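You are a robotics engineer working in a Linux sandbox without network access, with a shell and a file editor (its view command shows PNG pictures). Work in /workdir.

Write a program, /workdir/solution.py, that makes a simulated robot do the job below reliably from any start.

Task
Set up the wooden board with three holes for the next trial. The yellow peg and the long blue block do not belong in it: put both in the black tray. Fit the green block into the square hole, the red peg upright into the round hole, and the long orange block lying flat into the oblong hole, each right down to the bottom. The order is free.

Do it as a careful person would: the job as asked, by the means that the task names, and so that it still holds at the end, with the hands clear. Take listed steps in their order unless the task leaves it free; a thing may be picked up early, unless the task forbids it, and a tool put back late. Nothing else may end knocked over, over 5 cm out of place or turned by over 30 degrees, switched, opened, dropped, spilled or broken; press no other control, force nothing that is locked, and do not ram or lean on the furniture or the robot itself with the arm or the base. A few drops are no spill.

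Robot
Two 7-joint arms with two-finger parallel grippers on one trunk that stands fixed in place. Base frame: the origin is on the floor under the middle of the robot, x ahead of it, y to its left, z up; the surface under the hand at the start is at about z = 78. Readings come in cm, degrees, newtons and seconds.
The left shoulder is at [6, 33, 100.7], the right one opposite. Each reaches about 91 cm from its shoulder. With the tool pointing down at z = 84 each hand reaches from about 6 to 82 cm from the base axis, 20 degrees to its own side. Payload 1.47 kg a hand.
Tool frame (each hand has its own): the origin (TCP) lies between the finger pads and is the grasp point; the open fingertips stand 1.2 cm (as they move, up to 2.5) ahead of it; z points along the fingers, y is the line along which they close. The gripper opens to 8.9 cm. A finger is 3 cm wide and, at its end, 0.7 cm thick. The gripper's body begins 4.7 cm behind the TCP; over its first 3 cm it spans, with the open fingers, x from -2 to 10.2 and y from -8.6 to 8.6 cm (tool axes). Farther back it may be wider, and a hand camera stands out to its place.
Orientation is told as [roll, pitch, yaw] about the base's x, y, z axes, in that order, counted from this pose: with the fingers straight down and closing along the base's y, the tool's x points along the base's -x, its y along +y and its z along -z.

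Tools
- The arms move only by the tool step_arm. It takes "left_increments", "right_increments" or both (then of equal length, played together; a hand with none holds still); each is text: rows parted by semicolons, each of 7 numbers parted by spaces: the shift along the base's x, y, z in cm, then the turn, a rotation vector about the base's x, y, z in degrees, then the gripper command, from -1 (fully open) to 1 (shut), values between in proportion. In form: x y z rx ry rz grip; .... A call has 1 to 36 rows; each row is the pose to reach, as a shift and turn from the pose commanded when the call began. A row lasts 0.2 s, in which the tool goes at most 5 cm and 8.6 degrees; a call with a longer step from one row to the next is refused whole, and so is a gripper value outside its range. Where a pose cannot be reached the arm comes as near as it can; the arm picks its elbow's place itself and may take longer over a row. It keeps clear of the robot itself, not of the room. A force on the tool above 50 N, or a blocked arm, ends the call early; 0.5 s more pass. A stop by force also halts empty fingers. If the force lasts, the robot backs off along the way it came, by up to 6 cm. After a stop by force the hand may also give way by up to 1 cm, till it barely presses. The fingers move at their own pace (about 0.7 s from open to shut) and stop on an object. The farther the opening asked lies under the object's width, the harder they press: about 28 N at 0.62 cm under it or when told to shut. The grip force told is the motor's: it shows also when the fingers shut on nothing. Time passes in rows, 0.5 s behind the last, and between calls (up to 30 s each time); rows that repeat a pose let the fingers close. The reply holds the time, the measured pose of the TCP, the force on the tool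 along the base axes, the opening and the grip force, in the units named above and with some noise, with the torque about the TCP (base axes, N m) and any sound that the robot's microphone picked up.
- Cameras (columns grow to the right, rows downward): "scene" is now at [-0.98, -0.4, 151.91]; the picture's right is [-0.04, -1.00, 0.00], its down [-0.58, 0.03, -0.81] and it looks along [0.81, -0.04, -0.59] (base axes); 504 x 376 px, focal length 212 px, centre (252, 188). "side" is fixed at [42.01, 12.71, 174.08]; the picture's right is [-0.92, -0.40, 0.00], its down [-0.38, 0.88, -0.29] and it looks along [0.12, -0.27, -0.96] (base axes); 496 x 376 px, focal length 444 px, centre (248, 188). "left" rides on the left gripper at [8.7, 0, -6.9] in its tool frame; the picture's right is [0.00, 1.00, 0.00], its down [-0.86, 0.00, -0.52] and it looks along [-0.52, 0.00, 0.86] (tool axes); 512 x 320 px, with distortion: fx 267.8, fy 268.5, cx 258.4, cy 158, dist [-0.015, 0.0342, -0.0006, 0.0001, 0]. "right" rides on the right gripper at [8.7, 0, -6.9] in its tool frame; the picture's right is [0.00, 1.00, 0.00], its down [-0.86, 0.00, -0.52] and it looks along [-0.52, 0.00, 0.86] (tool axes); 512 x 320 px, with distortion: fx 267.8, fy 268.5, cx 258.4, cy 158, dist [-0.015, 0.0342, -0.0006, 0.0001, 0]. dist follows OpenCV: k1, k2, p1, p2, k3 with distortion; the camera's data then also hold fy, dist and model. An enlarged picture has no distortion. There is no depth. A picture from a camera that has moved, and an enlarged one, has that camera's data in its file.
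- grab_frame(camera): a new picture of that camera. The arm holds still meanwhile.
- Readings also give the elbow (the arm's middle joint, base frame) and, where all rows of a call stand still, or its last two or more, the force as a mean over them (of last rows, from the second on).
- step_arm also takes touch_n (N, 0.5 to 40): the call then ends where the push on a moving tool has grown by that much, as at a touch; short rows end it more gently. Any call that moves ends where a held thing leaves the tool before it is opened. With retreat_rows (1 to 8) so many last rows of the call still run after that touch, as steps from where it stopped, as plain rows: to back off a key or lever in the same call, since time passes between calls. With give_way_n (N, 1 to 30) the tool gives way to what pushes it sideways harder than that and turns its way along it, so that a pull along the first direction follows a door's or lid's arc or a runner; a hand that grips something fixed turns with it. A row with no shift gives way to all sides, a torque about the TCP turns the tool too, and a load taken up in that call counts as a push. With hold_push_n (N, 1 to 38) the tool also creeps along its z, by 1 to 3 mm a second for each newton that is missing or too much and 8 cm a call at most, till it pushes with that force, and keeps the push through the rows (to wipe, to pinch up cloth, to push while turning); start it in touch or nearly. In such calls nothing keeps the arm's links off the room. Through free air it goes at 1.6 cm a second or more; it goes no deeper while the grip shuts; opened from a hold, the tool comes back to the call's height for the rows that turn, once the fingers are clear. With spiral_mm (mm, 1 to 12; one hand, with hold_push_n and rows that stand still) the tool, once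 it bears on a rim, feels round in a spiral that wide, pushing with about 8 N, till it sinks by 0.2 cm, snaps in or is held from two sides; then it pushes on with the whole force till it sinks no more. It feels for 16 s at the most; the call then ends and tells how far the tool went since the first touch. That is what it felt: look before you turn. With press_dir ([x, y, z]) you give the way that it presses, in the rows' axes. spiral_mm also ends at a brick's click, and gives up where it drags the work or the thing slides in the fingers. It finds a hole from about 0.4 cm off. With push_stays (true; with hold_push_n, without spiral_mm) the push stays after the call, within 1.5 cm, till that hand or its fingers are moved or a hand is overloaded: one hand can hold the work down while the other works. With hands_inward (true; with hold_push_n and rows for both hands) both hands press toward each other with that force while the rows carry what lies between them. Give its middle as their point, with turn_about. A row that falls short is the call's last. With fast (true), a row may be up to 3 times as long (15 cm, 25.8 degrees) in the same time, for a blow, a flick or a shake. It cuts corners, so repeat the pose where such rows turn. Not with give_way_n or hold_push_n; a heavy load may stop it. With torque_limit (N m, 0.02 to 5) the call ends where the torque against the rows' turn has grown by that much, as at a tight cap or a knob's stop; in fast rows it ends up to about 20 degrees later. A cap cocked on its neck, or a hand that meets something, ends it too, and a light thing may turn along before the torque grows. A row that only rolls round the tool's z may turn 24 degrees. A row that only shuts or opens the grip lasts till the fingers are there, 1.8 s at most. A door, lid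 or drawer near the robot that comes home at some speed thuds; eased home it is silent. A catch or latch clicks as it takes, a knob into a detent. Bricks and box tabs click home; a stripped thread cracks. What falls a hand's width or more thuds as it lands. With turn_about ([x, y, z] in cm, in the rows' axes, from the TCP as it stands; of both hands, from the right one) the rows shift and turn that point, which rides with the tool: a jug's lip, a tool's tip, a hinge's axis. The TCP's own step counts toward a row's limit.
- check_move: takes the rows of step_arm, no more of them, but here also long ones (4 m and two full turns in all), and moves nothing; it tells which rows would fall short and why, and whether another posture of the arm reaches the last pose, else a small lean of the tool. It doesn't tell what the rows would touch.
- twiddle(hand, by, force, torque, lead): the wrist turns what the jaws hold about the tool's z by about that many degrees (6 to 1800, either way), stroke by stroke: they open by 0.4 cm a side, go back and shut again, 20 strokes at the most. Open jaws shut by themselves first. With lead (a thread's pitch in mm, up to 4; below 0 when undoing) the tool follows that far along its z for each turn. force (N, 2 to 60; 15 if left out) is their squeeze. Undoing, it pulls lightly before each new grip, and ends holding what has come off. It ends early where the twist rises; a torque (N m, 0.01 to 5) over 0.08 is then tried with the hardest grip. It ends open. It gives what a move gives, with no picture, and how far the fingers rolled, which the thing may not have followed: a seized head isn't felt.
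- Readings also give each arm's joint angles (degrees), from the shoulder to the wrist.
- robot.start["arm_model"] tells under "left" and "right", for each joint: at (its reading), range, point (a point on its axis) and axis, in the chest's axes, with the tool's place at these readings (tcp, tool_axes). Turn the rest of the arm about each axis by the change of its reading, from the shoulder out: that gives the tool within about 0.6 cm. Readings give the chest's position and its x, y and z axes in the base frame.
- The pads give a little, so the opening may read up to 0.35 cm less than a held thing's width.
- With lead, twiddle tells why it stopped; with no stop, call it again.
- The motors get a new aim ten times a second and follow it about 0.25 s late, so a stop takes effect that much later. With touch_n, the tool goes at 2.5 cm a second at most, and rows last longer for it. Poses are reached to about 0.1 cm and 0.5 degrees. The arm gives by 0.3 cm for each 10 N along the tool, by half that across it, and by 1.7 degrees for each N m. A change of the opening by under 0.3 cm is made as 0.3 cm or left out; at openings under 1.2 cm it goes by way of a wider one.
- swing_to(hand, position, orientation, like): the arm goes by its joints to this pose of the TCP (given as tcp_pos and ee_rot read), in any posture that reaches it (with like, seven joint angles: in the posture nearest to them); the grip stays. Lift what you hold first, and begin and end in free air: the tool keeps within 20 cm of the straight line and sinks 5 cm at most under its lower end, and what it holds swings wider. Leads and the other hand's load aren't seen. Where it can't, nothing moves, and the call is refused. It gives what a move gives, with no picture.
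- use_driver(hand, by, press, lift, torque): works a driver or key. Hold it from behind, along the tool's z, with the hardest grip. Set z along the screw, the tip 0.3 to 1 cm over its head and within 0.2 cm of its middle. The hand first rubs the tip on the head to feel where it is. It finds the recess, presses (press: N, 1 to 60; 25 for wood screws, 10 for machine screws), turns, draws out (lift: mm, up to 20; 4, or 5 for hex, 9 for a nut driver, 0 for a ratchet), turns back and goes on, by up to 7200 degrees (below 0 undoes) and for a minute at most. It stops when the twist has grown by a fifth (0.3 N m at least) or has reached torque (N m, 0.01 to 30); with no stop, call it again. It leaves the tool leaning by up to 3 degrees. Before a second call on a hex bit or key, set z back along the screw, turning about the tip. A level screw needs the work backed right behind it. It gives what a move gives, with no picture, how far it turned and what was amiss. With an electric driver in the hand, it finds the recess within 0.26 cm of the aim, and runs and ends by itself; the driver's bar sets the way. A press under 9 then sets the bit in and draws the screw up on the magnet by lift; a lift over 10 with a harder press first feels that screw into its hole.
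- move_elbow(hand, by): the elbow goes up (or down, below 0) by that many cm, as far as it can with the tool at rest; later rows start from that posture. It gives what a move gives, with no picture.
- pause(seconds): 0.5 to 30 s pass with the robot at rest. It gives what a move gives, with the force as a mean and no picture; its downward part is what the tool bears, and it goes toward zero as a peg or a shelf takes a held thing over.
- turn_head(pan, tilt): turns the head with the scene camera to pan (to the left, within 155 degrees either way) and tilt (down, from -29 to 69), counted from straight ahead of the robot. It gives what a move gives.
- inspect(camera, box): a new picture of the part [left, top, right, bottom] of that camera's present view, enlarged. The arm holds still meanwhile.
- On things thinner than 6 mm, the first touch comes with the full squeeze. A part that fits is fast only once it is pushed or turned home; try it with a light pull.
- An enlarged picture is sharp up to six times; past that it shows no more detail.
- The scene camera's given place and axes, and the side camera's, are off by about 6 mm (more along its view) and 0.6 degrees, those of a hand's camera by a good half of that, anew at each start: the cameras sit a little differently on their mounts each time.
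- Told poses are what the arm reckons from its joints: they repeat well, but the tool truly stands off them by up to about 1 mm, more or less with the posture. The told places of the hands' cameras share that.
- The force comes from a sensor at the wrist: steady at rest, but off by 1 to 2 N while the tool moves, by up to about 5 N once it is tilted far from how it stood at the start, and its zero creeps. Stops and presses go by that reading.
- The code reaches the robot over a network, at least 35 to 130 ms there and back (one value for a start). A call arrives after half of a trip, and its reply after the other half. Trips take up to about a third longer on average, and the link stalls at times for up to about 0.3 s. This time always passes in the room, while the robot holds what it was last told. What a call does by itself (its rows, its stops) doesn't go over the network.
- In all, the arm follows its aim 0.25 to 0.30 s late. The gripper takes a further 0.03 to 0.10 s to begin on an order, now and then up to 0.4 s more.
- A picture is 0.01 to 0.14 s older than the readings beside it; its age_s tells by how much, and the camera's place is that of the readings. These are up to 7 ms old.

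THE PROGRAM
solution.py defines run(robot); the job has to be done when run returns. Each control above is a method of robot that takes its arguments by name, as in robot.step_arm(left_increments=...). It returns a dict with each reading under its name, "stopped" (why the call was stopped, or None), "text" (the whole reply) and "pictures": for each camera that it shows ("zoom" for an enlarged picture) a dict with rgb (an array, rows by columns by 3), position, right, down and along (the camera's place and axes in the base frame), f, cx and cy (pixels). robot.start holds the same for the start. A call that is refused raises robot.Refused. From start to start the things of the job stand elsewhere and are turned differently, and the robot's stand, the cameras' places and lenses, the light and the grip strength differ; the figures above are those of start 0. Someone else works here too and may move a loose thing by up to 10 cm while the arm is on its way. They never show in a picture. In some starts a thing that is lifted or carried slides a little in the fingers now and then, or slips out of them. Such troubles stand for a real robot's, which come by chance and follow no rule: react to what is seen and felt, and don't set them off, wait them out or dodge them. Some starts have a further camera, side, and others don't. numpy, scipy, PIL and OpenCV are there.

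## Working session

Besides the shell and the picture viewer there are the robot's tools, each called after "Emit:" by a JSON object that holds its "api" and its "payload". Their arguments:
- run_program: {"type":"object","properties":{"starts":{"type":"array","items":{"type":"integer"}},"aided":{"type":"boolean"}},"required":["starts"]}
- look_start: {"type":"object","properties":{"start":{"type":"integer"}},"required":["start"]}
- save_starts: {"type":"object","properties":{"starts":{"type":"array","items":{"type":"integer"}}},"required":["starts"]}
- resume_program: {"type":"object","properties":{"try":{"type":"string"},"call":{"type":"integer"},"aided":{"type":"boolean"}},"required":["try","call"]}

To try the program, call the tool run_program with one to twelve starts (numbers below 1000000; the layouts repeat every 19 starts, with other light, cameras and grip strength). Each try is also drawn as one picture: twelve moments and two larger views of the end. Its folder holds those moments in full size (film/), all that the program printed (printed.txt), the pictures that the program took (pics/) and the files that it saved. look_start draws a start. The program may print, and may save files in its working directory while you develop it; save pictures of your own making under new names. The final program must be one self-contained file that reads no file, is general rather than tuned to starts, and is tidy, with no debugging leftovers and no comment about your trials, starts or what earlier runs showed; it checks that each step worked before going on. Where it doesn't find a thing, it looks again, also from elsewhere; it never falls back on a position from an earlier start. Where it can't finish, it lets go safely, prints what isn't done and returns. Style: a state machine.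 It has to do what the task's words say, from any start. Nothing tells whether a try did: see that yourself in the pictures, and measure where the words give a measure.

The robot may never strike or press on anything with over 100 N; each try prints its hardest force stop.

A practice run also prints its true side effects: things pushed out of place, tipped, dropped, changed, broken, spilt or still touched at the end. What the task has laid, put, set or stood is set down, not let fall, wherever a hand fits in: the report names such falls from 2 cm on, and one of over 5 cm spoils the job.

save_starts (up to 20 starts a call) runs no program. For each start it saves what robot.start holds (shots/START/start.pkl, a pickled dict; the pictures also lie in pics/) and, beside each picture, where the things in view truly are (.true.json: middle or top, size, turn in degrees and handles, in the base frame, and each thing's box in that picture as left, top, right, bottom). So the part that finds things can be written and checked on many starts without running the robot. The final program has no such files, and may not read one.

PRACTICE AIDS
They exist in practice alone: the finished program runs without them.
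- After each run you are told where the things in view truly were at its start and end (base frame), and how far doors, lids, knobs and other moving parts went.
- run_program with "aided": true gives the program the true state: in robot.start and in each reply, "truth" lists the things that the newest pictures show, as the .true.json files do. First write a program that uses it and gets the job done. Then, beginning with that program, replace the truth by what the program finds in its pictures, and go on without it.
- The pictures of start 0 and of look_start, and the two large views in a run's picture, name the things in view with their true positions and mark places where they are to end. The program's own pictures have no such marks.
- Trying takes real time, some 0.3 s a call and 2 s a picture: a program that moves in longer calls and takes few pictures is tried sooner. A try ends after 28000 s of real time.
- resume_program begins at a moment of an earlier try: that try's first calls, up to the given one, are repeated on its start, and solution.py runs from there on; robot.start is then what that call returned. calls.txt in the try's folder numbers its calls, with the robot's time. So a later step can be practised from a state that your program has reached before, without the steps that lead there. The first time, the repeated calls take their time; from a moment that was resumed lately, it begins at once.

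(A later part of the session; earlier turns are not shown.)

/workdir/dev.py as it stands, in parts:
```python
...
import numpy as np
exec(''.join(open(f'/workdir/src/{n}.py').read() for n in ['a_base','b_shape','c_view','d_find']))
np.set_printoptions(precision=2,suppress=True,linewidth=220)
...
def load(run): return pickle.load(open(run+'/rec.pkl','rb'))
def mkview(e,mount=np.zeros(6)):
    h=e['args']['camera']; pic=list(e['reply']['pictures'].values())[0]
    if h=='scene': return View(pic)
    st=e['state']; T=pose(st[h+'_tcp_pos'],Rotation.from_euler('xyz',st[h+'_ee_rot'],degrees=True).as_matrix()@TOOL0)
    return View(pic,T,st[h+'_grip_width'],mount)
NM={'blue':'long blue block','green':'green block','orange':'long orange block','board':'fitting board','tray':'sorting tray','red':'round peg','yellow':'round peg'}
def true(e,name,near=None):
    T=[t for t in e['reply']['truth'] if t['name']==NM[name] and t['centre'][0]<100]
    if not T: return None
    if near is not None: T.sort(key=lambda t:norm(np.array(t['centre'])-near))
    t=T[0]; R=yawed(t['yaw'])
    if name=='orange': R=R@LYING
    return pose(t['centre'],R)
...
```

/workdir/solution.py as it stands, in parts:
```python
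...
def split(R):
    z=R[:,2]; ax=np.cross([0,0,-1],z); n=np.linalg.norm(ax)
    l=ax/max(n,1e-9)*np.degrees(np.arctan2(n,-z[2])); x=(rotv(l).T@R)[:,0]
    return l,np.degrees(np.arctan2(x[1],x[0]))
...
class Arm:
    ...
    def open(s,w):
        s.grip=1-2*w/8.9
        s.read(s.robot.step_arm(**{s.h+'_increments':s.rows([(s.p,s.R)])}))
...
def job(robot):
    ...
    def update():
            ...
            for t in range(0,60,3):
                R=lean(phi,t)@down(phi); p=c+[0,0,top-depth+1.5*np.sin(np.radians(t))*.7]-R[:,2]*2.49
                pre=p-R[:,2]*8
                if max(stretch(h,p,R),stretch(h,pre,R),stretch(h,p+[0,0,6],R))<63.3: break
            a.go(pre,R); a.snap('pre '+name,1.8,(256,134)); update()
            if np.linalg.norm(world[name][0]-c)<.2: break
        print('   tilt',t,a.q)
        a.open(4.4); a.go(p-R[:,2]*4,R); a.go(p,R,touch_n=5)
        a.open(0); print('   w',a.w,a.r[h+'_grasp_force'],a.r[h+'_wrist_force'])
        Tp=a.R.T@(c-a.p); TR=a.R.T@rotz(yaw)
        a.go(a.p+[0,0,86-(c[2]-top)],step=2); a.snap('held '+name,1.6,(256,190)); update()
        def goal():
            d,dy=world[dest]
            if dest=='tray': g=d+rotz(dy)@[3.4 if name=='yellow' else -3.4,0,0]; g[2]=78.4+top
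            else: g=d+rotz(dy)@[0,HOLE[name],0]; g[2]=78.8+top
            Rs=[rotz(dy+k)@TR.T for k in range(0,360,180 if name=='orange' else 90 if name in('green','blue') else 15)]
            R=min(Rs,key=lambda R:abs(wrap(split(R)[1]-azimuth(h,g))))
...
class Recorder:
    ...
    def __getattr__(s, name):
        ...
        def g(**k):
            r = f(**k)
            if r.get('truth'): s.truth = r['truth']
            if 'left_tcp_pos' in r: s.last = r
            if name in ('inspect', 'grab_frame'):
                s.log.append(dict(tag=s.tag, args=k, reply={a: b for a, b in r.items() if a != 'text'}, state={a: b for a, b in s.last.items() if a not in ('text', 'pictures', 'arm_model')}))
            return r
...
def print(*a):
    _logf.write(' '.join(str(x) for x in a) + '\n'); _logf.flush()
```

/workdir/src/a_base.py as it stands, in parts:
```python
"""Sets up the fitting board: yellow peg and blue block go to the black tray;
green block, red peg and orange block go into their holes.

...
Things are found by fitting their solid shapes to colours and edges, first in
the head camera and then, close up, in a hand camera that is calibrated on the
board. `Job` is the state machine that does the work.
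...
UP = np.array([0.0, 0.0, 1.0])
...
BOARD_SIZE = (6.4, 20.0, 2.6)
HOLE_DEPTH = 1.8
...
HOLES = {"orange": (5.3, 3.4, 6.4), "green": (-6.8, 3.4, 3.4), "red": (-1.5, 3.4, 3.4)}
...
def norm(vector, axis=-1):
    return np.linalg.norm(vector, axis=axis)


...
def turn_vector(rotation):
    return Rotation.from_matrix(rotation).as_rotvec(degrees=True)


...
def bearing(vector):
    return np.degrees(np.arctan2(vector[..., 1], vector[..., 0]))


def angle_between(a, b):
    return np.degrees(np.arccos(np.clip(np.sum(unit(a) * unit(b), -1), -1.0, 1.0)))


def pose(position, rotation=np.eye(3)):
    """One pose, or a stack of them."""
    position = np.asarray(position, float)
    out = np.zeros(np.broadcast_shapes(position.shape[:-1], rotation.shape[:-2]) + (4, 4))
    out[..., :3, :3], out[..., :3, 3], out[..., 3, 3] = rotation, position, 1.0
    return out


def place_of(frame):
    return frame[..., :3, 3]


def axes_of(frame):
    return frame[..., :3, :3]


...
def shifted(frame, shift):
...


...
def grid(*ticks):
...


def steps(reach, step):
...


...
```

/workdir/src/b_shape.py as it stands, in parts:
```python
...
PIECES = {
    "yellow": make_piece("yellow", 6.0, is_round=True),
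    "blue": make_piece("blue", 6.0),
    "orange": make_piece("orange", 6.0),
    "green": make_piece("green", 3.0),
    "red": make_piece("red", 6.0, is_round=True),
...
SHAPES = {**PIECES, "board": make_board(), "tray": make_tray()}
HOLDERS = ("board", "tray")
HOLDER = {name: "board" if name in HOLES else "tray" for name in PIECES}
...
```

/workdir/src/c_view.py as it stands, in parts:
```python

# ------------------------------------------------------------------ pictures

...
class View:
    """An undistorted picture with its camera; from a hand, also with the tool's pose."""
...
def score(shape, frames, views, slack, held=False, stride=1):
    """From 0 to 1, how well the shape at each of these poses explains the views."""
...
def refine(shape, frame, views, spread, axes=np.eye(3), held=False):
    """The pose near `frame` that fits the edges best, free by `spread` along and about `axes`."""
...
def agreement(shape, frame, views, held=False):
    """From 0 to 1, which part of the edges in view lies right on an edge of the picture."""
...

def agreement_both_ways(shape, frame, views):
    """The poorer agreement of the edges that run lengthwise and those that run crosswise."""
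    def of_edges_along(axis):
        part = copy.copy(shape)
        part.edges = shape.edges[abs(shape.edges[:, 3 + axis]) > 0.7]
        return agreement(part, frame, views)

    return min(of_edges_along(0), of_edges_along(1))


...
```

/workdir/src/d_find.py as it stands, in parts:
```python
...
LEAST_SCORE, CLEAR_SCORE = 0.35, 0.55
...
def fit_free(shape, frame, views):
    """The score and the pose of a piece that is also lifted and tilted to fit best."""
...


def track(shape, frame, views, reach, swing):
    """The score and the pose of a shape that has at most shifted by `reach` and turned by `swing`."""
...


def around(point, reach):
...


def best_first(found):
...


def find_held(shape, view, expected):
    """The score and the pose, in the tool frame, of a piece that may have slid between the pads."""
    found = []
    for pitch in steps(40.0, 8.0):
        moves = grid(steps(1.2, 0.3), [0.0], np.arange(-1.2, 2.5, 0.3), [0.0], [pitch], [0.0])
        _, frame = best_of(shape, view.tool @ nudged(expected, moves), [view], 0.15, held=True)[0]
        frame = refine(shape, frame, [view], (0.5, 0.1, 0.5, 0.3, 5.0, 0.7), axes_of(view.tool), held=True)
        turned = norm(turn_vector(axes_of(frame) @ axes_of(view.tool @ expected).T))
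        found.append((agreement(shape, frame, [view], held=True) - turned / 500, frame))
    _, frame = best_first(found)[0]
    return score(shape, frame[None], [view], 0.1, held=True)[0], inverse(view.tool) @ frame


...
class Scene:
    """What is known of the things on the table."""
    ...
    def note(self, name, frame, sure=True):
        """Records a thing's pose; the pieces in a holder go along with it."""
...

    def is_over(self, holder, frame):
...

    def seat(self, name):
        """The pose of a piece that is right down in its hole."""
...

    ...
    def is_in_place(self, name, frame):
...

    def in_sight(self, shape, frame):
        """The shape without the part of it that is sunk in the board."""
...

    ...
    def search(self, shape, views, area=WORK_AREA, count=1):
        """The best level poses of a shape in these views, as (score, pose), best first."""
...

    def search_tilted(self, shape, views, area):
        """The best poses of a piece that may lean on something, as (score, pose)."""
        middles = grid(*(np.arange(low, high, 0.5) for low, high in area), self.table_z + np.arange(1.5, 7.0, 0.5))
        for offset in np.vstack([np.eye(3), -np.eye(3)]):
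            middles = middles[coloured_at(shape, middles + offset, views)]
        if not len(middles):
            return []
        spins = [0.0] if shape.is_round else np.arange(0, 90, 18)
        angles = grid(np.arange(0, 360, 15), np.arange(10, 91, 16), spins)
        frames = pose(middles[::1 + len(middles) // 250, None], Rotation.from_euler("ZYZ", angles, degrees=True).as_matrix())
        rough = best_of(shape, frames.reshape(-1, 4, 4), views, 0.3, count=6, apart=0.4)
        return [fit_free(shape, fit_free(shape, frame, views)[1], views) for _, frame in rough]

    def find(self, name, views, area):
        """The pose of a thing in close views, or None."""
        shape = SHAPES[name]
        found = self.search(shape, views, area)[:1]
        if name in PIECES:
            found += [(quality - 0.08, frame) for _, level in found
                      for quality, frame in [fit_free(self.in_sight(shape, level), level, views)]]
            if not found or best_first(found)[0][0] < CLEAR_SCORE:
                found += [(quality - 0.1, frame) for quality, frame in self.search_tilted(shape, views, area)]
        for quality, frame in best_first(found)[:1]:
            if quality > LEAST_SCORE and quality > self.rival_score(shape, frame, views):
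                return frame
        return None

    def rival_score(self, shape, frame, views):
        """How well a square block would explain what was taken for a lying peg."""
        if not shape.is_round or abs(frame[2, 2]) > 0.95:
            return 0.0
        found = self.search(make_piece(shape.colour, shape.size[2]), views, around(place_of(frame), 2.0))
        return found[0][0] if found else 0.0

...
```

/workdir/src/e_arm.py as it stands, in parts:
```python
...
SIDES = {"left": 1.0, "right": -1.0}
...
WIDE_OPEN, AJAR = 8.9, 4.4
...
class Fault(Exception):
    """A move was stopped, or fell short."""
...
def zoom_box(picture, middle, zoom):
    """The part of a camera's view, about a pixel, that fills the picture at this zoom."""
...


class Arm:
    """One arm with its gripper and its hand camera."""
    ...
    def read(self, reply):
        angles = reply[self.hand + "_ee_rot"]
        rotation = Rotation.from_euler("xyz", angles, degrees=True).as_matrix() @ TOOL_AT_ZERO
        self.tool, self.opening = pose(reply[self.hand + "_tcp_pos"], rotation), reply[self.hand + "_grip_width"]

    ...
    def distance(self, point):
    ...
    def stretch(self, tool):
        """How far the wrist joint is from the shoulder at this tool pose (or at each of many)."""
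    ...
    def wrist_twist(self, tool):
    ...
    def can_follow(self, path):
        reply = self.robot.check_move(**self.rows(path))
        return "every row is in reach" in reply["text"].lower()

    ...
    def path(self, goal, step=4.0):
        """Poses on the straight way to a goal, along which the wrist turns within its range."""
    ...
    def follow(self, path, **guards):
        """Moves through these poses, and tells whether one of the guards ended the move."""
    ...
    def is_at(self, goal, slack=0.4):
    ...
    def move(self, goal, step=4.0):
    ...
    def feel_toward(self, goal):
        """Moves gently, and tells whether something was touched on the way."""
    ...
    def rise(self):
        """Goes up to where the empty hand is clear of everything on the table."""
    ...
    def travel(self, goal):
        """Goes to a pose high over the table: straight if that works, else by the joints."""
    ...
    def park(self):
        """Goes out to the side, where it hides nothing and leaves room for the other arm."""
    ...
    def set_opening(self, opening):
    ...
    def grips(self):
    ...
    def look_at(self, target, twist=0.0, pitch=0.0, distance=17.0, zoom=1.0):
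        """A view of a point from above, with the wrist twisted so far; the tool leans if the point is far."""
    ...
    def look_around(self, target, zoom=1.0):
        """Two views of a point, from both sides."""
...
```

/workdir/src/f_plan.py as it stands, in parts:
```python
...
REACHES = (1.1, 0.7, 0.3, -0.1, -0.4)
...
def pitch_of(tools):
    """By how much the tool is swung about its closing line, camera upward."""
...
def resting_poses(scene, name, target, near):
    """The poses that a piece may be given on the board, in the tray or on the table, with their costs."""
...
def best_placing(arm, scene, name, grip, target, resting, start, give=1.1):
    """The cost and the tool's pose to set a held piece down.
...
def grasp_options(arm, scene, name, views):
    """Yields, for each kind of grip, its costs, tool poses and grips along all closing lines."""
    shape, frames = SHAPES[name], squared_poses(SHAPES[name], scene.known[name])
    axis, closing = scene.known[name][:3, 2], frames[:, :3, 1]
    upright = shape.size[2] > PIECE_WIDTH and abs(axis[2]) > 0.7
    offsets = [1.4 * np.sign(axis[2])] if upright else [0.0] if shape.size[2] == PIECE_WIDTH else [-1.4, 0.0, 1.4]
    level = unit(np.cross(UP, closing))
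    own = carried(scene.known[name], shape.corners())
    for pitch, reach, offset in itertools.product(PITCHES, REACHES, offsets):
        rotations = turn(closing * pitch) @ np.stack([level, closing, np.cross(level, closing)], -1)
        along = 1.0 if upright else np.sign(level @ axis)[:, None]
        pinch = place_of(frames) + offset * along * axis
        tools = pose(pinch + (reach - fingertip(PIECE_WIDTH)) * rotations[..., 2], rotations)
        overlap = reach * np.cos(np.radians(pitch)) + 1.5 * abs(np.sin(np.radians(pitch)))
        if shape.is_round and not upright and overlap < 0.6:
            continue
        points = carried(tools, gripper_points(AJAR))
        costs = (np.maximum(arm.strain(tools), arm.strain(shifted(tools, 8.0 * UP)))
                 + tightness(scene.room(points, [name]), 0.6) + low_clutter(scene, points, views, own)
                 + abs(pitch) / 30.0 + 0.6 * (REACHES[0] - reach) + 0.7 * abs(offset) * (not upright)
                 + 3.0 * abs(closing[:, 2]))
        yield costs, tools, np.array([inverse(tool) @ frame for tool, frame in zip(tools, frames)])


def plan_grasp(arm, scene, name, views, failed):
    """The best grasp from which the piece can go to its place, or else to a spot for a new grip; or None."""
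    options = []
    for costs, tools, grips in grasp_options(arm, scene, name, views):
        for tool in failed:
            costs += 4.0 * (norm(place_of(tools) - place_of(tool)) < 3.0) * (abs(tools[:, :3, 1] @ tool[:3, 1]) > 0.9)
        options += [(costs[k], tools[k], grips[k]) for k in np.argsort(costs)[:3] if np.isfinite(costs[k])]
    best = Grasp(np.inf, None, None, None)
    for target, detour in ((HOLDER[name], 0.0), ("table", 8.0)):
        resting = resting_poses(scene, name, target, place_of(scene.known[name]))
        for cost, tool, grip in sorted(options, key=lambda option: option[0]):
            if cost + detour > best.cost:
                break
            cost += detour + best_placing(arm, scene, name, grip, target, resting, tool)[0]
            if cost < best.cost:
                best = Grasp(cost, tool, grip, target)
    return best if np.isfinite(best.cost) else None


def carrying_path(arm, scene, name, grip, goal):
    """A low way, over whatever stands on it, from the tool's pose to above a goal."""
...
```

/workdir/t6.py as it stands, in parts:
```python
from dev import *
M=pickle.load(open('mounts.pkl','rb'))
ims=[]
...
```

```bash
cd /workdir && python - <<'E'
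def sub(path,a,b):
    s=open(path).read(); assert s.count(a)==1,(path,a,s.count(a)); open(path,'w').write(s.replace(a,b))
sub('/workdir/src/f_plan.py','''        along = 1.0 if upright else np.sign(level @ axis)[:, None]
        pinch = place_of(frames) + offset * along * axis
''','''        pinch = place_of(frames) + offset * axis
''')
E
cat > src/g_job.py <<'E'


# ------------------------------------------------------------------- the job

MOST_STEPS = 400
MOST_SURVEYS = 3
MOST_GRASPS = 8
MOST_FAULTS = 10
HEAD_AIMS = (((-27, 51), (0, 51), (27, 51)), ((-42, 47), (-14, 44), (14, 44), (42, 47), (-16, 62), (16, 62)))
# Twist, pitch and distance of the views from which a hand camera is calibrated.
CALIBRATION_VIEWS = ((-90.0, 0.0, 17.0), (-30.0, 0.0, 11.0), (20.0, 25.0, 22.0), (90.0, 0.0, 17.0))
LABELS = {"yellow": "yellow peg into the tray", "blue": "blue block into the tray",
          "orange": "orange block into the oblong hole", "green": "green block into the square hole",
          "red": "red peg into the round hole"}


class Job:
    """The state machine. Each state is a method that returns the next state, or None at the end."""

    def __init__(self, robot):
        self.robot, self.scene = robot, Scene()
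        self.arms = [Arm(robot, hand) for hand in SIDES]
        self.done, self.given_up, self.checked = set(), set(), set()
        self.surveys, self.grasps, self.faults = collections.Counter(), collections.Counter(), 0
        self.failed_grasps, self.failed_hands = [], collections.defaultdict(list)
        # The arm at work, the thing it is after, and how that thing is held and where it goes.
        self.arm = self.name = self.views = self.grip = self.target = self.goal = None
        self.rounds = self.misses = 0

    def run(self):
        state = self.choose
        for _ in range(MOST_STEPS):
            try:
                state = state()
            except Slip:
                state = self.lost
            except (Fault, self.robot.Refused, np.linalg.LinAlgError):
                self.faults += 1
                state = self.recover if self.faults <= MOST_FAULTS else None
            if state is None:
                break
        self.finish()

    # Finding out how things stand.

    def choose(self):
        """Picks what to look at or to move next, and the arm for it."""
        scene = self.scene
        self.given_up |= {name for name in PIECES if HOLDER[name] in self.given_up or self.grasps[name] >= MOST_GRASPS}
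        waiting = [name for name in PIECES if name not in self.done | self.given_up]
        due = [holder for holder in HOLDERS if holder not in self.checked | self.given_up
               and (holder in scene.unsure or holder not in scene.known or not waiting)]
        if "board" in self.given_up or not due + waiting:
            return None
        self.name = (due + waiting)[0]
        if not scene.leads[self.name]:
            return self.survey
        self.arm = min(self.arms, key=self.effort)
        for arm in self.arms:
            if arm is not self.arm:
                arm.park()
        if not self.arm.calibrated:
            self.name = "board"
            return self.calibrate if scene.leads["board"] else self.survey
        return self.check if self.name in HOLDERS else self.locate

    def effort(self, arm):
        """How far an arm would have to reach for the present thing, less a bonus for being at work."""
        spots = [self.scene.leads[self.name][0]]
        if self.name in HOLDERS:
            return arm.distance(spots[0]) - 20.0 * (arm is self.arm)
        spots.append(place_of(self.scene.seat(self.name) if self.name in HOLES else self.scene.known["tray"]))
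        reach = max(arm.distance(spot) + 8.0 * (spot is spots[0]) for spot in spots)
        return reach - 4.0 * (arm is self.arm) + 25.0 * self.failed_hands[self.name].count(arm)

    def survey(self):
        """Looks over the whole table with the head, for leads to all that is missing."""
        scene = self.scene
        self.surveys[self.name] += 1
        if self.surveys[self.name] > MOST_SURVEYS:
            self.given_up.add(self.name)
            return self.choose
        for arm in self.arms:
            arm.park()
        scene.overview = [self.head_view(*aim) for aim in HEAD_AIMS[self.surveys[self.name] > 1]]
        for name in [name for name in (*HOLDERS, *PIECES) if not scene.leads[name]]:
            found = best_first([hit for view in scene.overview for hit in scene.search(SHAPES[name], [view], count=2)])
            found = [frame for quality, frame in found if quality > max(0.15, 0.5 * found[0][0])]
            if found:
                scene.note(name, found[0], sure=False)
            for spot in map(place_of, found):
                if len(scene.leads[name]) < 4 and min(norm(spot - np.array(scene.leads[name]))) > 6.0:
                    scene.leads[name].append(spot)
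        if self.surveys[self.name] == MOST_SURVEYS:
            scene.leads[self.name] += list(grid([38.0, 58.0, 78.0], steps(50.0, 20.0), [scene.table_z + 1.5]))
        return self.choose

    def head_view(self, pan, tilt):
        self.robot.turn_head(pan=pan, tilt=tilt)
        wide = self.robot.start["pictures"]["scene"]
        box = zoom_box(wide, (wide["cx"], wide["cy"]), 560.0 / wide["f"])
        return View(self.robot.inspect(camera="scene", box=box)["pictures"]["zoom"])

    def follow_lead(self, views):
        """Looks for the present thing near its first lead; tells whether it was found in the middle of the views."""
        scene = self.scene
        spot = scene.leads[self.name].pop(0)
        frame = scene.find(self.name, views, around(spot, 12.0))
        if frame is None:
            scene.unsure.add(self.name)
            return False
        central = norm((place_of(frame) - spot)[:2]) < 5.0
        others = scene.leads[self.name]
        scene.note(self.name, frame, sure=central)
        if not central:
            scene.leads[self.name] += others
        return central

    def calibrate(self):
        """Finds how the hand camera really sits, from views all round the board."""
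        arm, scene = self.arm, self.scene
        if not self.follow_lead([arm.look_at(scene.leads["board"][0], CALIBRATION_VIEWS[0][0], distance=20.0)]):
            return self.choose
        board = scene.known["board"]
        views = [arm.look_at(place_of(board), *view, zoom=1.15) for view in CALIBRATION_VIEWS]
        boards = [track(SHAPES["board"], board, [view], 1.6, 3.0)[1] for view in views]
        mount, board, misfit = calibrate(views, boards, scene.table_z)
        if misfit > 0.06 or min(agreement(SHAPES["board"], board, [view]) for view in views) < 0.35:
            raise Fault("the views of the board disagree")
        arm.mount, arm.calibrated = mount, True
        scene.table_z = board[2, 3] - BOARD_SIZE[2] / 2
        scene.note("board", board)
        return self.choose

    def check(self):
        """Looks closely at the board or the tray, and at which pieces are in place there."""
        scene, holder = self.scene, self.name
        views = self.arm.look_around(scene.leads[holder][0], zoom=1.15)
        if not self.follow_lead(views):
            return self.choose
        self.checked.add(holder)
        for name in [name for name in PIECES if HOLDER[name] == holder]:
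            middle, reach = (scene.seat(name), 2.0) if name in HOLES else (scene.known["tray"], 8.0)
            frame = scene.find(name, views, around(place_of(middle), reach))
            if frame is not None and scene.is_over(holder, frame):
                scene.note(name, frame)
            self.done.discard(name)
            if frame is not None and scene.is_in_place(name, frame):
                self.done.add(name)
        return self.choose

    def locate(self):
        """Finds the present piece exactly."""
        scene = self.scene
        self.arm.set_opening(WIDE_OPEN)
        self.views = self.arm.look_around(scene.leads[self.name][0], zoom=1.3)
        if not self.follow_lead(self.views):
            return self.choose
        if scene.is_in_place(self.name, scene.known[self.name]):
            self.done.add(self.name)
            return self.choose
        return self.grasp

    # Moving a piece.

    def grasp(self):
        """Plans a grip, makes sure from right above that the piece is still there, and takes it."""
        arm, scene, name = self.arm, self.scene, self.name
        self.grasps[name] += 1
        plan = plan_grasp(arm, scene, name, self.views, self.failed_grasps)
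        if plan is None:
            self.failed_hands[name].append(arm)
            return self.choose
        above = shifted(plan.tool, 8.0 * UP)
        arm.travel(above)
        if not arm.is_at(above) or not arm.can_follow(arm.path(plan.tool)):
            return self.give_way(plan.tool)
        piece = plan.tool @ plan.grip
        quality, piece = track(scene.in_sight(SHAPES[name], piece), piece, [arm.view()], 1.2, 6.0)
        tool = shifted(plan.tool, place_of(piece) - place_of(plan.tool @ plan.grip))
        if quality < LEAST_SCORE or norm(place_of(tool) - place_of(plan.tool)) > 0.6:
            return self.give_way()
        arm.set_opening(AJAR)
        arm.move(shifted(tool, 4.5 * UP))
        if arm.feel_toward(tool) and not arm.is_at(tool):
            return self.give_way(tool)
        arm.set_opening(0.0)
        if not arm.grips():
            return self.give_way(tool)
        arm.loaded, self.grip, self.target, self.misses = True, plan.grip, plan.target, 0
        return self.carry

    def give_way(self, failed=None):
        """Leaves a grasp that cannot be made as planned."""
        if failed is not None:
            self.failed_grasps.append(failed)
        self.withdraw()
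        return self.choose

    def withdraw(self):
        """Takes the hand off whatever it is at, straight up."""
        arm = self.arm
        if arm.asked_opening < AJAR:
            arm.set_opening(AJAR)
        arm.rise()
        arm.set_opening(WIDE_OPEN)

    def plan_placing(self):
        """Sets the goal of the tool; where the piece cannot go to its place as it is held, on a bare spot."""
        arm, scene = self.arm, self.scene
        for target in (self.target, "table"):
            resting = resting_poses(scene, self.name, target, place_of(arm.tool))
            for give in (1.1, 1.3):
                cost, goal = best_placing(arm, scene, self.name, self.grip, target, resting, arm.tool, give)
                if np.isfinite(cost):
                    self.target, self.goal = target, goal
                    return
        raise Fault("no place for the piece")

    def hover(self):
        self.arm.follow(carrying_path(self.arm, self.scene, self.name, self.grip, self.goal))

    def carry(self):
        """Takes the piece, low, to above where it goes."""
        self.plan_placing()
        self.hover()
        self.rounds = 0
        return self.align

    def align(self):
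        """Measures the piece in the fingers and the place beneath it, and corrects the aim."""
        arm, scene = self.arm, self.scene
        view = arm.view()
        quality, grip = find_held(SHAPES[self.name], view, self.grip)
        if quality > LEAST_SCORE:
            self.grip = grip
        if self.target in HOLDERS:
            shape = SHAPES[self.target]
            frame = refine(shape, scene.known[self.target], [view], (0.15, 0.15, 0.0, 0.0, 0.0, 0.7))
            if agreement_both_ways(shape, frame, [view]) > 0.3:
                scene.note(self.target, frame)
            elif self.rounds == 0:
                return self.refind
        self.plan_placing()
        self.rounds += 1
        above = shifted(self.goal, (place_of(arm.tool) - place_of(self.goal))[2] * UP)
        if arm.is_at(above, 0.5) or self.rounds > 3:
            arm.move(above)
            return self.lower
        self.hover()
        return self.align

    def refind(self):
        """Looks from higher up for a board or tray that is not seen where it was."""
        arm, scene, holder = self.arm, self.scene, self.target
        spot = place_of(scene.known[holder])
        arm.move(shifted(arm.tool, 5.0 * UP))
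        for _ in range(3):
            frame = scene.find(holder, arm.look_around(spot), around(spot, 13.0))
            if frame is None:
                break
            scene.note(holder, frame)
            if norm(place_of(frame) - spot) < 4.0:
                self.plan_placing()
                self.hover()
                self.rounds = 1
                return self.align
            spot = place_of(frame)
        scene.unsure.add(holder)
        self.checked.discard(holder)
        self.target = "table"
        return self.carry

    def shortfall(self):
        """How far above its resting height the held piece is."""
        return (place_of(self.arm.tool) - place_of(self.goal))[2]

    def lower(self):
        """Lowers the piece by touch, and tells from the depth whether it went in."""
        arm = self.arm
        allowed = HOLE_DEPTH - 0.45 if self.target == "board" else 0.7
        touched = arm.feel_toward(shifted(self.goal, -0.7 * UP))
        if self.target == "board" and self.misses > 0 and allowed < self.shortfall() < HOLE_DEPTH + 0.5:
            arm.follow(np.array([arm.tool] * 2), hold_push_n=8.0, spiral_mm=5.0, press_dir=[0.0, 0.0, -1.0])
        if self.shortfall() < allowed or (touched and self.misses > 4):
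            return self.release
        self.misses += 1
        if self.misses > 2:
            self.target = "table"
        return self.carry

    def release(self):
        """Lets go and draws back; the piece and its holder are then due for a look."""
        self.scene.note(self.name, self.goal @ self.grip)
        if self.target in HOLDERS:
            self.scene.unsure.add(self.target)
        self.checked.clear()
        self.withdraw()
        return self.choose

    # Troubles, and the end.

    def lost(self):
        """The piece has slipped out: it is looked for beneath the hand."""
        scene = self.scene
        below = np.append(place_of(self.arm.tool @ self.grip)[:2], scene.table_z + 1.5)
        scene.note(self.name, pose(below), sure=False)
        scene.unsure.update(holder for holder in HOLDERS if norm(place_of(scene.known[holder]) - below) < 16.0)
        self.checked.clear()
        self.withdraw()
        return self.choose

    def recover(self):
        """After a move that failed: a held piece is taken to a bare spot, an empty hand drawn back."""
        if self.arm is not None and self.arm.loaded:
            self.target = "table"
            return self.carry
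        if self.arm is not None:
            self.withdraw()
        self.scene.unsure.update(HOLDERS)
        self.checked.clear()
        return self.choose

    def finish(self):
        """Sets down what is still held, parks the arms and tells what is not done."""
        for self.arm in self.arms:
            for step in (self.set_down, self.withdraw, self.arm.park):
                try:
                    step()
                except (Fault, Slip, self.robot.Refused):
                    print(f"The {self.arm.hand} arm could not be cleared as planned.")
        missing = [LABELS[name] for name in PIECES if name not in self.done]
        print("Not done: " + "; ".join(missing) + "." if missing else "All five pieces are in place.")

    def set_down(self):
        if self.arm.loaded:
            height = place_of(self.arm.tool @ self.grip)[2] - self.scene.table_z
            self.arm.feel_toward(shifted(self.arm.tool, -height * UP))


def run(robot):
    Job(robot).run()
E
cat > src/z_dev.py <<'E'


# ---- development tracing (not part of the final program) ----
import pickle as _pk, time as _time, traceback as _tb, builtins as _bi
np.set_printoptions(precision=2, suppress=True, linewidth=220)
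_logf = open('log.txt', 'w')
def _log(*a):
    _logf.write(' '.join(f'{x:.2f}' if isinstance(x, (float, np.floating)) else str(x) for x in a) + '\n'); _logf.flush()
class Recorder:
    def __init__(s, robot):
        s.r = robot; s.start = robot.start; s.Refused = robot.Refused; s.log = []; s.tag = ''; s.last = robot.start
        s.truth = robot.start.get('truth'); s.n = 0; s.job = None; s.seen = {}
    def __getattr__(s, name):
        f = getattr(s.r, name)
        def g(**k):
            s.n += 1
            try: r = f(**k)
            except s.Refused as e:
                _log('    REFUSED', name, str(e)[:200]); raise
            if r.get('truth'): s.truth = r['truth']
            if 'left_tcp_pos' in r: s.last = r
            if r.get('stopped'):
                h = s.job.arm.hand if s.job.arm else 'left'
                _log('    stop#%d' % s.n, str(r['stopped'])[:50], r.get(h + '_tcp_pos'), r.get(h + '_wrist_force'))
            if 'spiral_mm' in k: _log('    spiral', r['text'][:400].replace('\n', ' '))
            if name == 'check_move' and 'every row is in reach' not in r['text'].lower(): _log('    check_move', r['text'][:200].replace('\n', ' '))
            if name in ('inspect', 'grab_frame'):
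                j = s.job
                s.log.append(dict(tag=s.tag, n=s.n, args=k, reply={a: b for a, b in r.items() if a != 'text'}, state={a: b for a, b in s.last.items() if a not in ('text', 'pictures', 'arm_model')},
                                  known=dict(j.scene.known), table_z=j.scene.table_z, mount=j.arm.mount if j.arm else None, grip=j.grip))
            return r
        return g
_R = None
_NM = {'blue': 'long blue block', 'green': 'green block', 'orange': 'long orange block', 'board': 'fitting board', 'tray': 'sorting tray', 'red': 'round peg', 'yellow': 'round peg'}
def _vs(name, frame):
    out = f'{place_of(frame)} yaw {bearing(frame[:3,0]):.1f} zz {frame[2,2]:.2f}'
    T = [t for t in (_R.truth or []) if t['name'] == _NM[name] and 'centre' in t]
    if T:
        t = min(T, key=lambda t: norm(np.array(t['centre']) - place_of(frame)))
        out += f" | err {place_of(frame) - t['centre']} dyaw {(bearing(frame[:3,0]) - t['yaw'] + 45) % 90 - 45:.1f} tilt {t.get('tilt')}"
    return out
def _wrap_state(name):
    f = getattr(Job, name)
    def g(self):
        _R.tag = f'{name} {self.name}'; t = _time.process_time()
        if name != 'choose': _log(f"[{_R.last['clock']:.0f}s #{_R.n} p{len(_R.log)}]", name, self.name, self.arm.hand if self.arm else '', self.target if name in ('carry', 'lower') else '')
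        try: r = f(self)
        except Exception as e:
            _log('    EXC', type(e).__name__, str(e)[:100]); raise
        if name == 'lower': _log('    shortfall', self.shortfall(), 'xy', (place_of(self.arm.tool) - place_of(self.goal))[:2])
        if name in ('check', 'locate'): _log('    done', sorted(self.done))
        if name == 'survey':
            for n, l in self.scene.leads.items(): _log('    lead', n, _vs(n, self.scene.known[n]) if n in self.scene.known else None, [x.round() for x in l[1:4]])
        if name == 'calibrate' and self.arm.calibrated: _log('    board', _vs('board', self.scene.known['board']))
        if _time.process_time() - t > 6: _log('    cpu', _time.process_time() - t)
        return r
    g.__name__ = name
    setattr(Job, name, g)
for _n in 'choose survey calibrate check locate grasp carry align refind lower release lost recover'.split(): _wrap_state(_n)
def _trace(owner, name, show):
    f = owner[name] if isinstance(owner, dict) else getattr(owner, name)
    def g(*a, **k):
        r = f(*a, **k); m = show(r, *a, **k)
        if m: _log('   ', name, *m)
        return r
    if isinstance(owner, dict): owner[name] = g
    else: setattr(owner, name, g)
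_G = globals()
_trace(Scene, 'find', lambda r, s, name, views, area: (name, None) if r is None else (name, score(s.in_sight(SHAPES[name], r), r[None], views, 0.1 if name in PIECES else .25)[0], _vs(name, r)))
_trace(Scene, 'search_tilted', lambda r, *a: ([round(float(x[0]), 2) for x in r],) if r else None)
_trace(_G, 'calibrate', lambda r, views, *a: (r[0], 'misfit %.3f' % r[2], np.array([agreement(SHAPES['board'], r[1], [v]) for v in views])))
_trace(_G, 'track', lambda r, shape, frame, *a: (r[0], 'shift', place_of(r[1]) - place_of(frame), _vs(shape.colour, r[1])) if shape.colour in PIECES else None)
_trace(_G, 'find_held', lambda r, shape, view, exp: (r[0], 'slid', place_of(r[1]) - place_of(exp), turn_vector(axes_of(r[1]) @ axes_of(exp).T), _vs(shape.colour, view.tool @ r[1])))
_trace(_G, 'agreement_both_ways', lambda r, shape, frame, views: (r, 'shift', place_of(frame) - place_of(_R.job.scene.known[_R.job.target]), _vs(_R.job.target, frame)))
_trace(_G, 'plan_grasp', lambda r, arm, *a: (None,) if r is None else (r.cost, r.target, 'pitch %.0f twist %.0f stretch %.1f' % (pitch_of(r.tool), arm.wrist_twist(r.tool), arm.stretch(r.tool)), 'grip', place_of(r.grip)))
_trace(Job, 'hover', lambda r, j: (j.target, 'at', place_of(j.arm.tool), 'goal', place_of(j.goal), 'pitch %.0f twist %.0f stretch %.1f' % (pitch_of(j.goal), j.arm.wrist_twist(j.goal), j.arm.stretch(j.goal)), 'w', j.arm.opening))
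_trace(Job, 'give_way', lambda r, j, failed=None: ('failed' if failed is not None else 'moved',))
def run(robot):
    global _R
    _R = Recorder(robot); _R.job = Job(_R)
    try:
        if '_hook' in _G: _hook(_R.job, _R)
        _R.job.run()
    except Exception:
        _log(_tb.format_exc()); _bi.print(_tb.format_exc()[-600:])
    finally:
        _log('END', _R.last['clock'], 'cpu', _time.process_time()); _pk.dump(_R.log, open('rec.pkl', 'wb'))
E
cat > build.sh <<'E'
#!/bin/bash
# build.sh [dev [hook.py]]
cd /workdir
cat src/a_base.py src/b_shape.py src/c_view.py src/d_find.py src/e_arm.py src/f_plan.py src/g_job.py > solution.py
if [ "$1" = dev ]; then cat src/z_dev.py >> solution.py; [ -n "$2" ] && cat $2 >> solution.py; fi
python -m py_compile solution.py && wc -l solution.py
E
chmod +x build.sh
sed -i "s/\['a_base','b_shape','c_view','d_find'\]/['a_base','b_shape','c_view','d_find','e_arm','f_plan','g_job']/" dev.py
cat > t7.py <<'E'
from dev import *
M=pickle.load(open('mounts.pkl','rb'))
run=sys.argv[1]; L=load(run)
sc=Scene(); vs=[mkview(e) for e in L[:3]]; sc.overview=vs
for name in (*HOLDERS,*PIECES):
    t=time.time(); f=best_first([h for v in vs for h in sc.search(SHAPES[name],[v],count=2)])
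    sc.note(name,f[0][1]); print(name,[round(x[0],2) for x in f[:4]],place_of(f[0][1]),round(time.time()-t,1))
class R: start=pickle.load(open('shots/0/start.pkl','rb'))
arms={h:Arm(R,h) for h in SIDES}
for name in PIECES:
    es=[e for e in L if e['tag'] in('find '+name,'pre '+name)][:2]; h=es[0]['args']['camera']
    v2=[mkview(e,M[run,h]) for e in es]; t=time.time()
    f=sc.find(name,v2,around(place_of(sc.known[name]),12)); T=true(es[0],name,place_of(f))
    print(name,place_of(f)-place_of(T),score(sc.in_sight(SHAPES[name],f),f[None],v2,.1),round(time.time()-t,1)); sc.note(name,f)
    t=time.time(); tl=sc.search_tilted(SHAPES[name],v2,around(place_of(f),12)); print('   tilted',[round(x[0],2) for x in tl],round(time.time()-t,1))
    t=time.time(); arm=arms[h]; g=plan_grasp(arm,sc,name,v2,[])
    print('   ',h,round(g.cost,2),g.target,pitch_of(g.tool).round(),arm.wrist_twist(g.tool).round(),place_of(g.grip),round(time.time()-t,1))
    arm.tool=g.tool; t=time.time()
    c,goal=best_placing(arm,sc,name,g.grip,g.target,resting_poses(sc,name,g.target,place_of(f)),g.tool)
    p=carrying_path(arm,sc,name,g.grip,goal); print('    ',round(c,2),place_of(goal),pitch_of(goal).round(),arm.wrist_twist(goal).round(),p[:,2,3].round(1),round(time.time()-t,1))
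    sc.note(name,goal@g.grip); print('    ',sc.is_in_place(name,goal@g.grip))
E
python t7.py runs/004_start7; python t7.py runs/004_start18
```

```text
board [np.float64(0.78), np.float64(0.66), np.float64(0.49), np.float64(0.47)] [53.19  4.53 79.3 ] 7.1
tray [np.float64(0.84), np.float64(0.66), np.float64(0.49), np.float64(0.39)] [67.89 -5.08 79.6 ] 3.4
yellow [np.float64(0.75), np.float64(0.75), np.float64(0.73), np.float64(0.72)] [53.58 11.19 81.8 ] 1.8
blue [np.float64(0.84), np.float64(0.79), np.float64(0.72), np.float64(0.67)] [53.19 -0.75 81.8 ] 1.2
orange [np.float64(0.84), np.float64(0.82), np.float64(0.23), np.float64(0.22)] [ 54.61 -23.33  79.5 ] 0.6
green [np.float64(0.43), np.float64(0.39), np.float64(0.0), np.float64(0.0)] [ 69.33 -27.82  79.5 ] 0.2
red [np.float64(0.72), np.float64(0.62), np.float64(0.62), np.float64(0.57)] [75.24 17.11 79.5 ] 2.1
yellow [-0.07  0.03  0.  ] [0.78] 1.4
   tilted [np.float64(0.68), np.float64(0.68), np.float64(0.68), np.float64(0.53), np.float64(0.68), np.float64(0.68)] 1.1
    right 1.65 tray 0.0 2.0 [0.   0.   2.79] 1.4
     1.31 [66.   -8.31 84.19] 0.0 23.0 [85.7 87.3 88.4 88.4 88.4 88.4 88.4 88.4 88.4 88.4 88.4 88.4 88.4 88.4 88.4] 0.0
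     True
blue [-0.11  0.07  0.  ] [0.68] 1.7
   tilted [np.float64(0.54), np.float64(0.54), np.float64(0.54), np.float64(0.54), np.float64(0.54), np.float64(0.54)] 1.8
    right 2.03 tray 8.0 56.0 [-0.19 -0.    2.78] 1.2
     1.36 [67.8  -1.53 84.18] 8.0 48.0 [85.7 87.3 88.4 88.4 88.4 88.4 88.4 88.4 88.4 88.4 88.4] 0.0
     True
orange [-0.07  0.08  0.  ] [0.89] 2.0
   tilted [np.float64(0.89), np.float64(0.89), np.float64(0.89), np.float64(0.89), np.float64(0.89), np.float64(0.89)] 1.8
    right 2.31 board 0.0 63.0 [ 0.   -0.    2.59] 0.2
     1.07 [53.2  -0.77 82.89] 0.0 56.0 [83.5 85.3 86.7 86.7 86.7 86.7 86.7 86.7 86.7 86.7 86.7 86.7 86.7 86.7 86.7] 0.0
     True
green [-0.04  0.08  0.  ] [0.89] 0.9
   tilted [np.float64(0.9), np.float64(0.9), np.float64(0.9), np.float64(0.91), np.float64(0.91), np.float64(0.9)] 1.5
    right 5.14 board 8.0 -12.0 [0.   0.   2.89] 0.1
     1.69 [52.79 11.33 83.16] 8.0 -43.0 [83.7 85.6 87.  87.  87.  87.  87.  87.  87.  87.  87.5 89.  89.  89.  87.5 87.  87.  87.  87.  87.  87.  87.  87.  87. ] 0.0
     True
red [-0.07 -0.06  0.  ] [0.64] 1.6
   tilted [np.float64(0.74), np.float64(0.82), np.float64(0.65), np.float64(0.74), np.float64(0.62), np.float64(0.79)] 1.0
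    left 1.18 board 8.0 -2.0 [-0.19  0.    2.78] 0.3
     0.91 [53.01  6.08 84.58] 8.0 15.0 [85.1 87.  88.4 88.4 88.4 88.4 88.4 88.4 88.4 88.4 88.4 88.4 88.4 88.4 88.4] 0.0
     True
board [np.float64(0.77), np.float64(0.74), np.float64(0.49), np.float64(0.49)] [61.02  8.97 79.3 ] 11.9
tray [np.float64(0.83), np.float64(0.83), np.float64(0.38), np.float64(0.35)] [75.34 12.44 79.6 ] 3.4
yellow [np.float64(0.82), np.float64(0.79), np.float64(0.77), np.float64(0.77)] [60.94 15.78 81.8 ] 4.3
blue [np.float64(0.81), np.float64(0.79), np.float64(0.77), np.float64(0.7)] [61.08  3.61 81.8 ] 1.3
orange [np.float64(0.75), np.float64(0.7), np.float64(0.22), np.float64(0.21)] [69.59 -7.02 79.5 ] 0.6
green [np.float64(0.49), np.float64(0.48), np.float64(0.0)] [ 88.09 -29.39  79.5 ] 0.1
red [np.float64(0.63), np.float64(0.62), np.float64(0.62), np.float64(0.61)] [84.91 32.62 79.5 ] 1.8
yellow [-0.05 -0.16  0.  ] [0.87] 2.5
   tilted [np.float64(0.74), np.float64(0.74), np.float64(0.74), np.float64(0.4), np.float64(0.73), np.float64(0.18)] 1.0
    left 1.63 tray 8.0 3.0 [-0.19  0.    2.78] 1.5
     1.1 [74.2  16.1  84.18] 8.0 -2.0 [85.7 87.3 88.4 88.4 88.4 88.4 88.4 88.4 88.4 88.4 88.4] 0.0
     True
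blue [-0.04 -0.18  0.  ] [0.67] 1.8
   tilted [np.float64(0.56), np.float64(0.55), np.float64(0.55), np.float64(0.55), np.float64(0.55), np.float64(0.56)] 1.3
    left 2.61 tray 16.0 -63.0 [-0.39  0.    2.74] 1.6
     1.58 [74.11  9.18 84.14] 16.0 -41.0 [85.7 87.2 88.3 88.4 88.4 88.4 88.4 88.4 88.4 88.4 88.3] 0.0
     True
orange [ 0.09 -0.05  0.  ] [0.84] 1.5
   tilted [np.float64(0.87), np.float64(0.87), np.float64(0.87), np.float64(0.73), np.float64(0.87), np.float64(0.87)] 2.3
    right 1.53 board 0.0 36.0 [ 0.   -0.    2.19] 0.2
     0.87 [61.04  3.67 82.49] 0.0 57.0 [83.1 84.9 86.3 86.3 86.3 86.3 86.3 86.3 86.3 86.3] 0.0
     True
green [ 0.11 -0.08  0.  ] [0.97] 0.8
   tilted [np.float64(0.97), np.float64(0.97), np.float64(0.97), np.float64(0.97), np.float64(0.97), np.float64(0.97)] 1.0
    right 4.95 board 32.0 15.0 [0.   0.   2.89] 0.1
     2.78 [59.46 15.77 82.75] 32.0 -42.0 [83.3 85.2 86.6 86.6 86.6 86.6 86.6 86.6 86.6 86.6 86.6 86.6 86.6 86.6 86.6 86.6 86.6 86.6 86.6 86.6 86.6 86.6 86.6 86.6 86.6 86.6 86.6 86.6 86.6 86.6] 0.0
     True
red [-0.   -0.18  0.  ] [0.7] 1.3
   tilted [np.float64(0.89), np.float64(0.88), np.float64(0.88), np.float64(0.88), np.float64(0.89), np.float64(0.89)] 0.8
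    left 1.85 board 16.0 2.0 [-0.39  0.    2.74] 0.3
     1.25 [60.63 10.47 84.54] 16.0 23.0 [85.1 87.  88.3 88.3 88.3 88.3 88.3 88.3 88.3 88.3 88.3 88.3 88.3 88.3 88.3 88.3 88.3 88.3] 0.0
     True
```

```bash
cd /workdir && python - <<'E'
def sub(path,a,b):
    s=open(path).read(); assert s.count(a)==1,(path,a,s.count(a)); open(path,'w').write(s.replace(a,b))
sub('/workdir/src/f_plan.py','''+ abs(pitch) / 30.0 + 0.6 * (REACHES[0] - reach) + 0.7 * abs(offset) * (not upright)
                 + 3.0 * abs(closing[:, 2]))''','''+ abs(pitch) / 30.0 + 0.6 * (REACHES[0] - reach) + 4.0 * max(0.3 - overlap, 0.0)
                 + 0.7 * abs(offset) * (not upright) + 3.0 * abs(closing[:, 2]))''')
s=open('src/d_find.py').read()
a=s.index('    def find(self'); b=s.index('    def rival_score')
s=s[:a]+'''    def find(self, name, views, area):
        """The pose of a thing in close views, or None."""
        shape = SHAPES[name]
        level = self.search(shape, views, area)[:1]
        found = list(level)
        if name in PIECES:
            found += [fit_free(self.in_sight(shape, frame), frame, views) for _, frame in level]
            if not found or best_first(found)[0][0] < CLEAR_SCORE:
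                found += [(quality - 0.1, frame) for quality, frame in self.search_tilted(shape, views, area)]
        quality, best = best_first(found + [(0.0, None)])[0]
        if quality < LEAST_SCORE or quality < self.rival_score(shape, best, views):
            return None
        for _, frame in level:
            if norm(place_of(frame) - place_of(best)) < 0.3 and angle_between(frame[2, :3], best[2, :3]) < 5.0:
                return frame
        return best

'''+s[b:]
open('src/d_find.py','w').write(s)
E
./build.sh dev
```

```text
1566 solution.py
```

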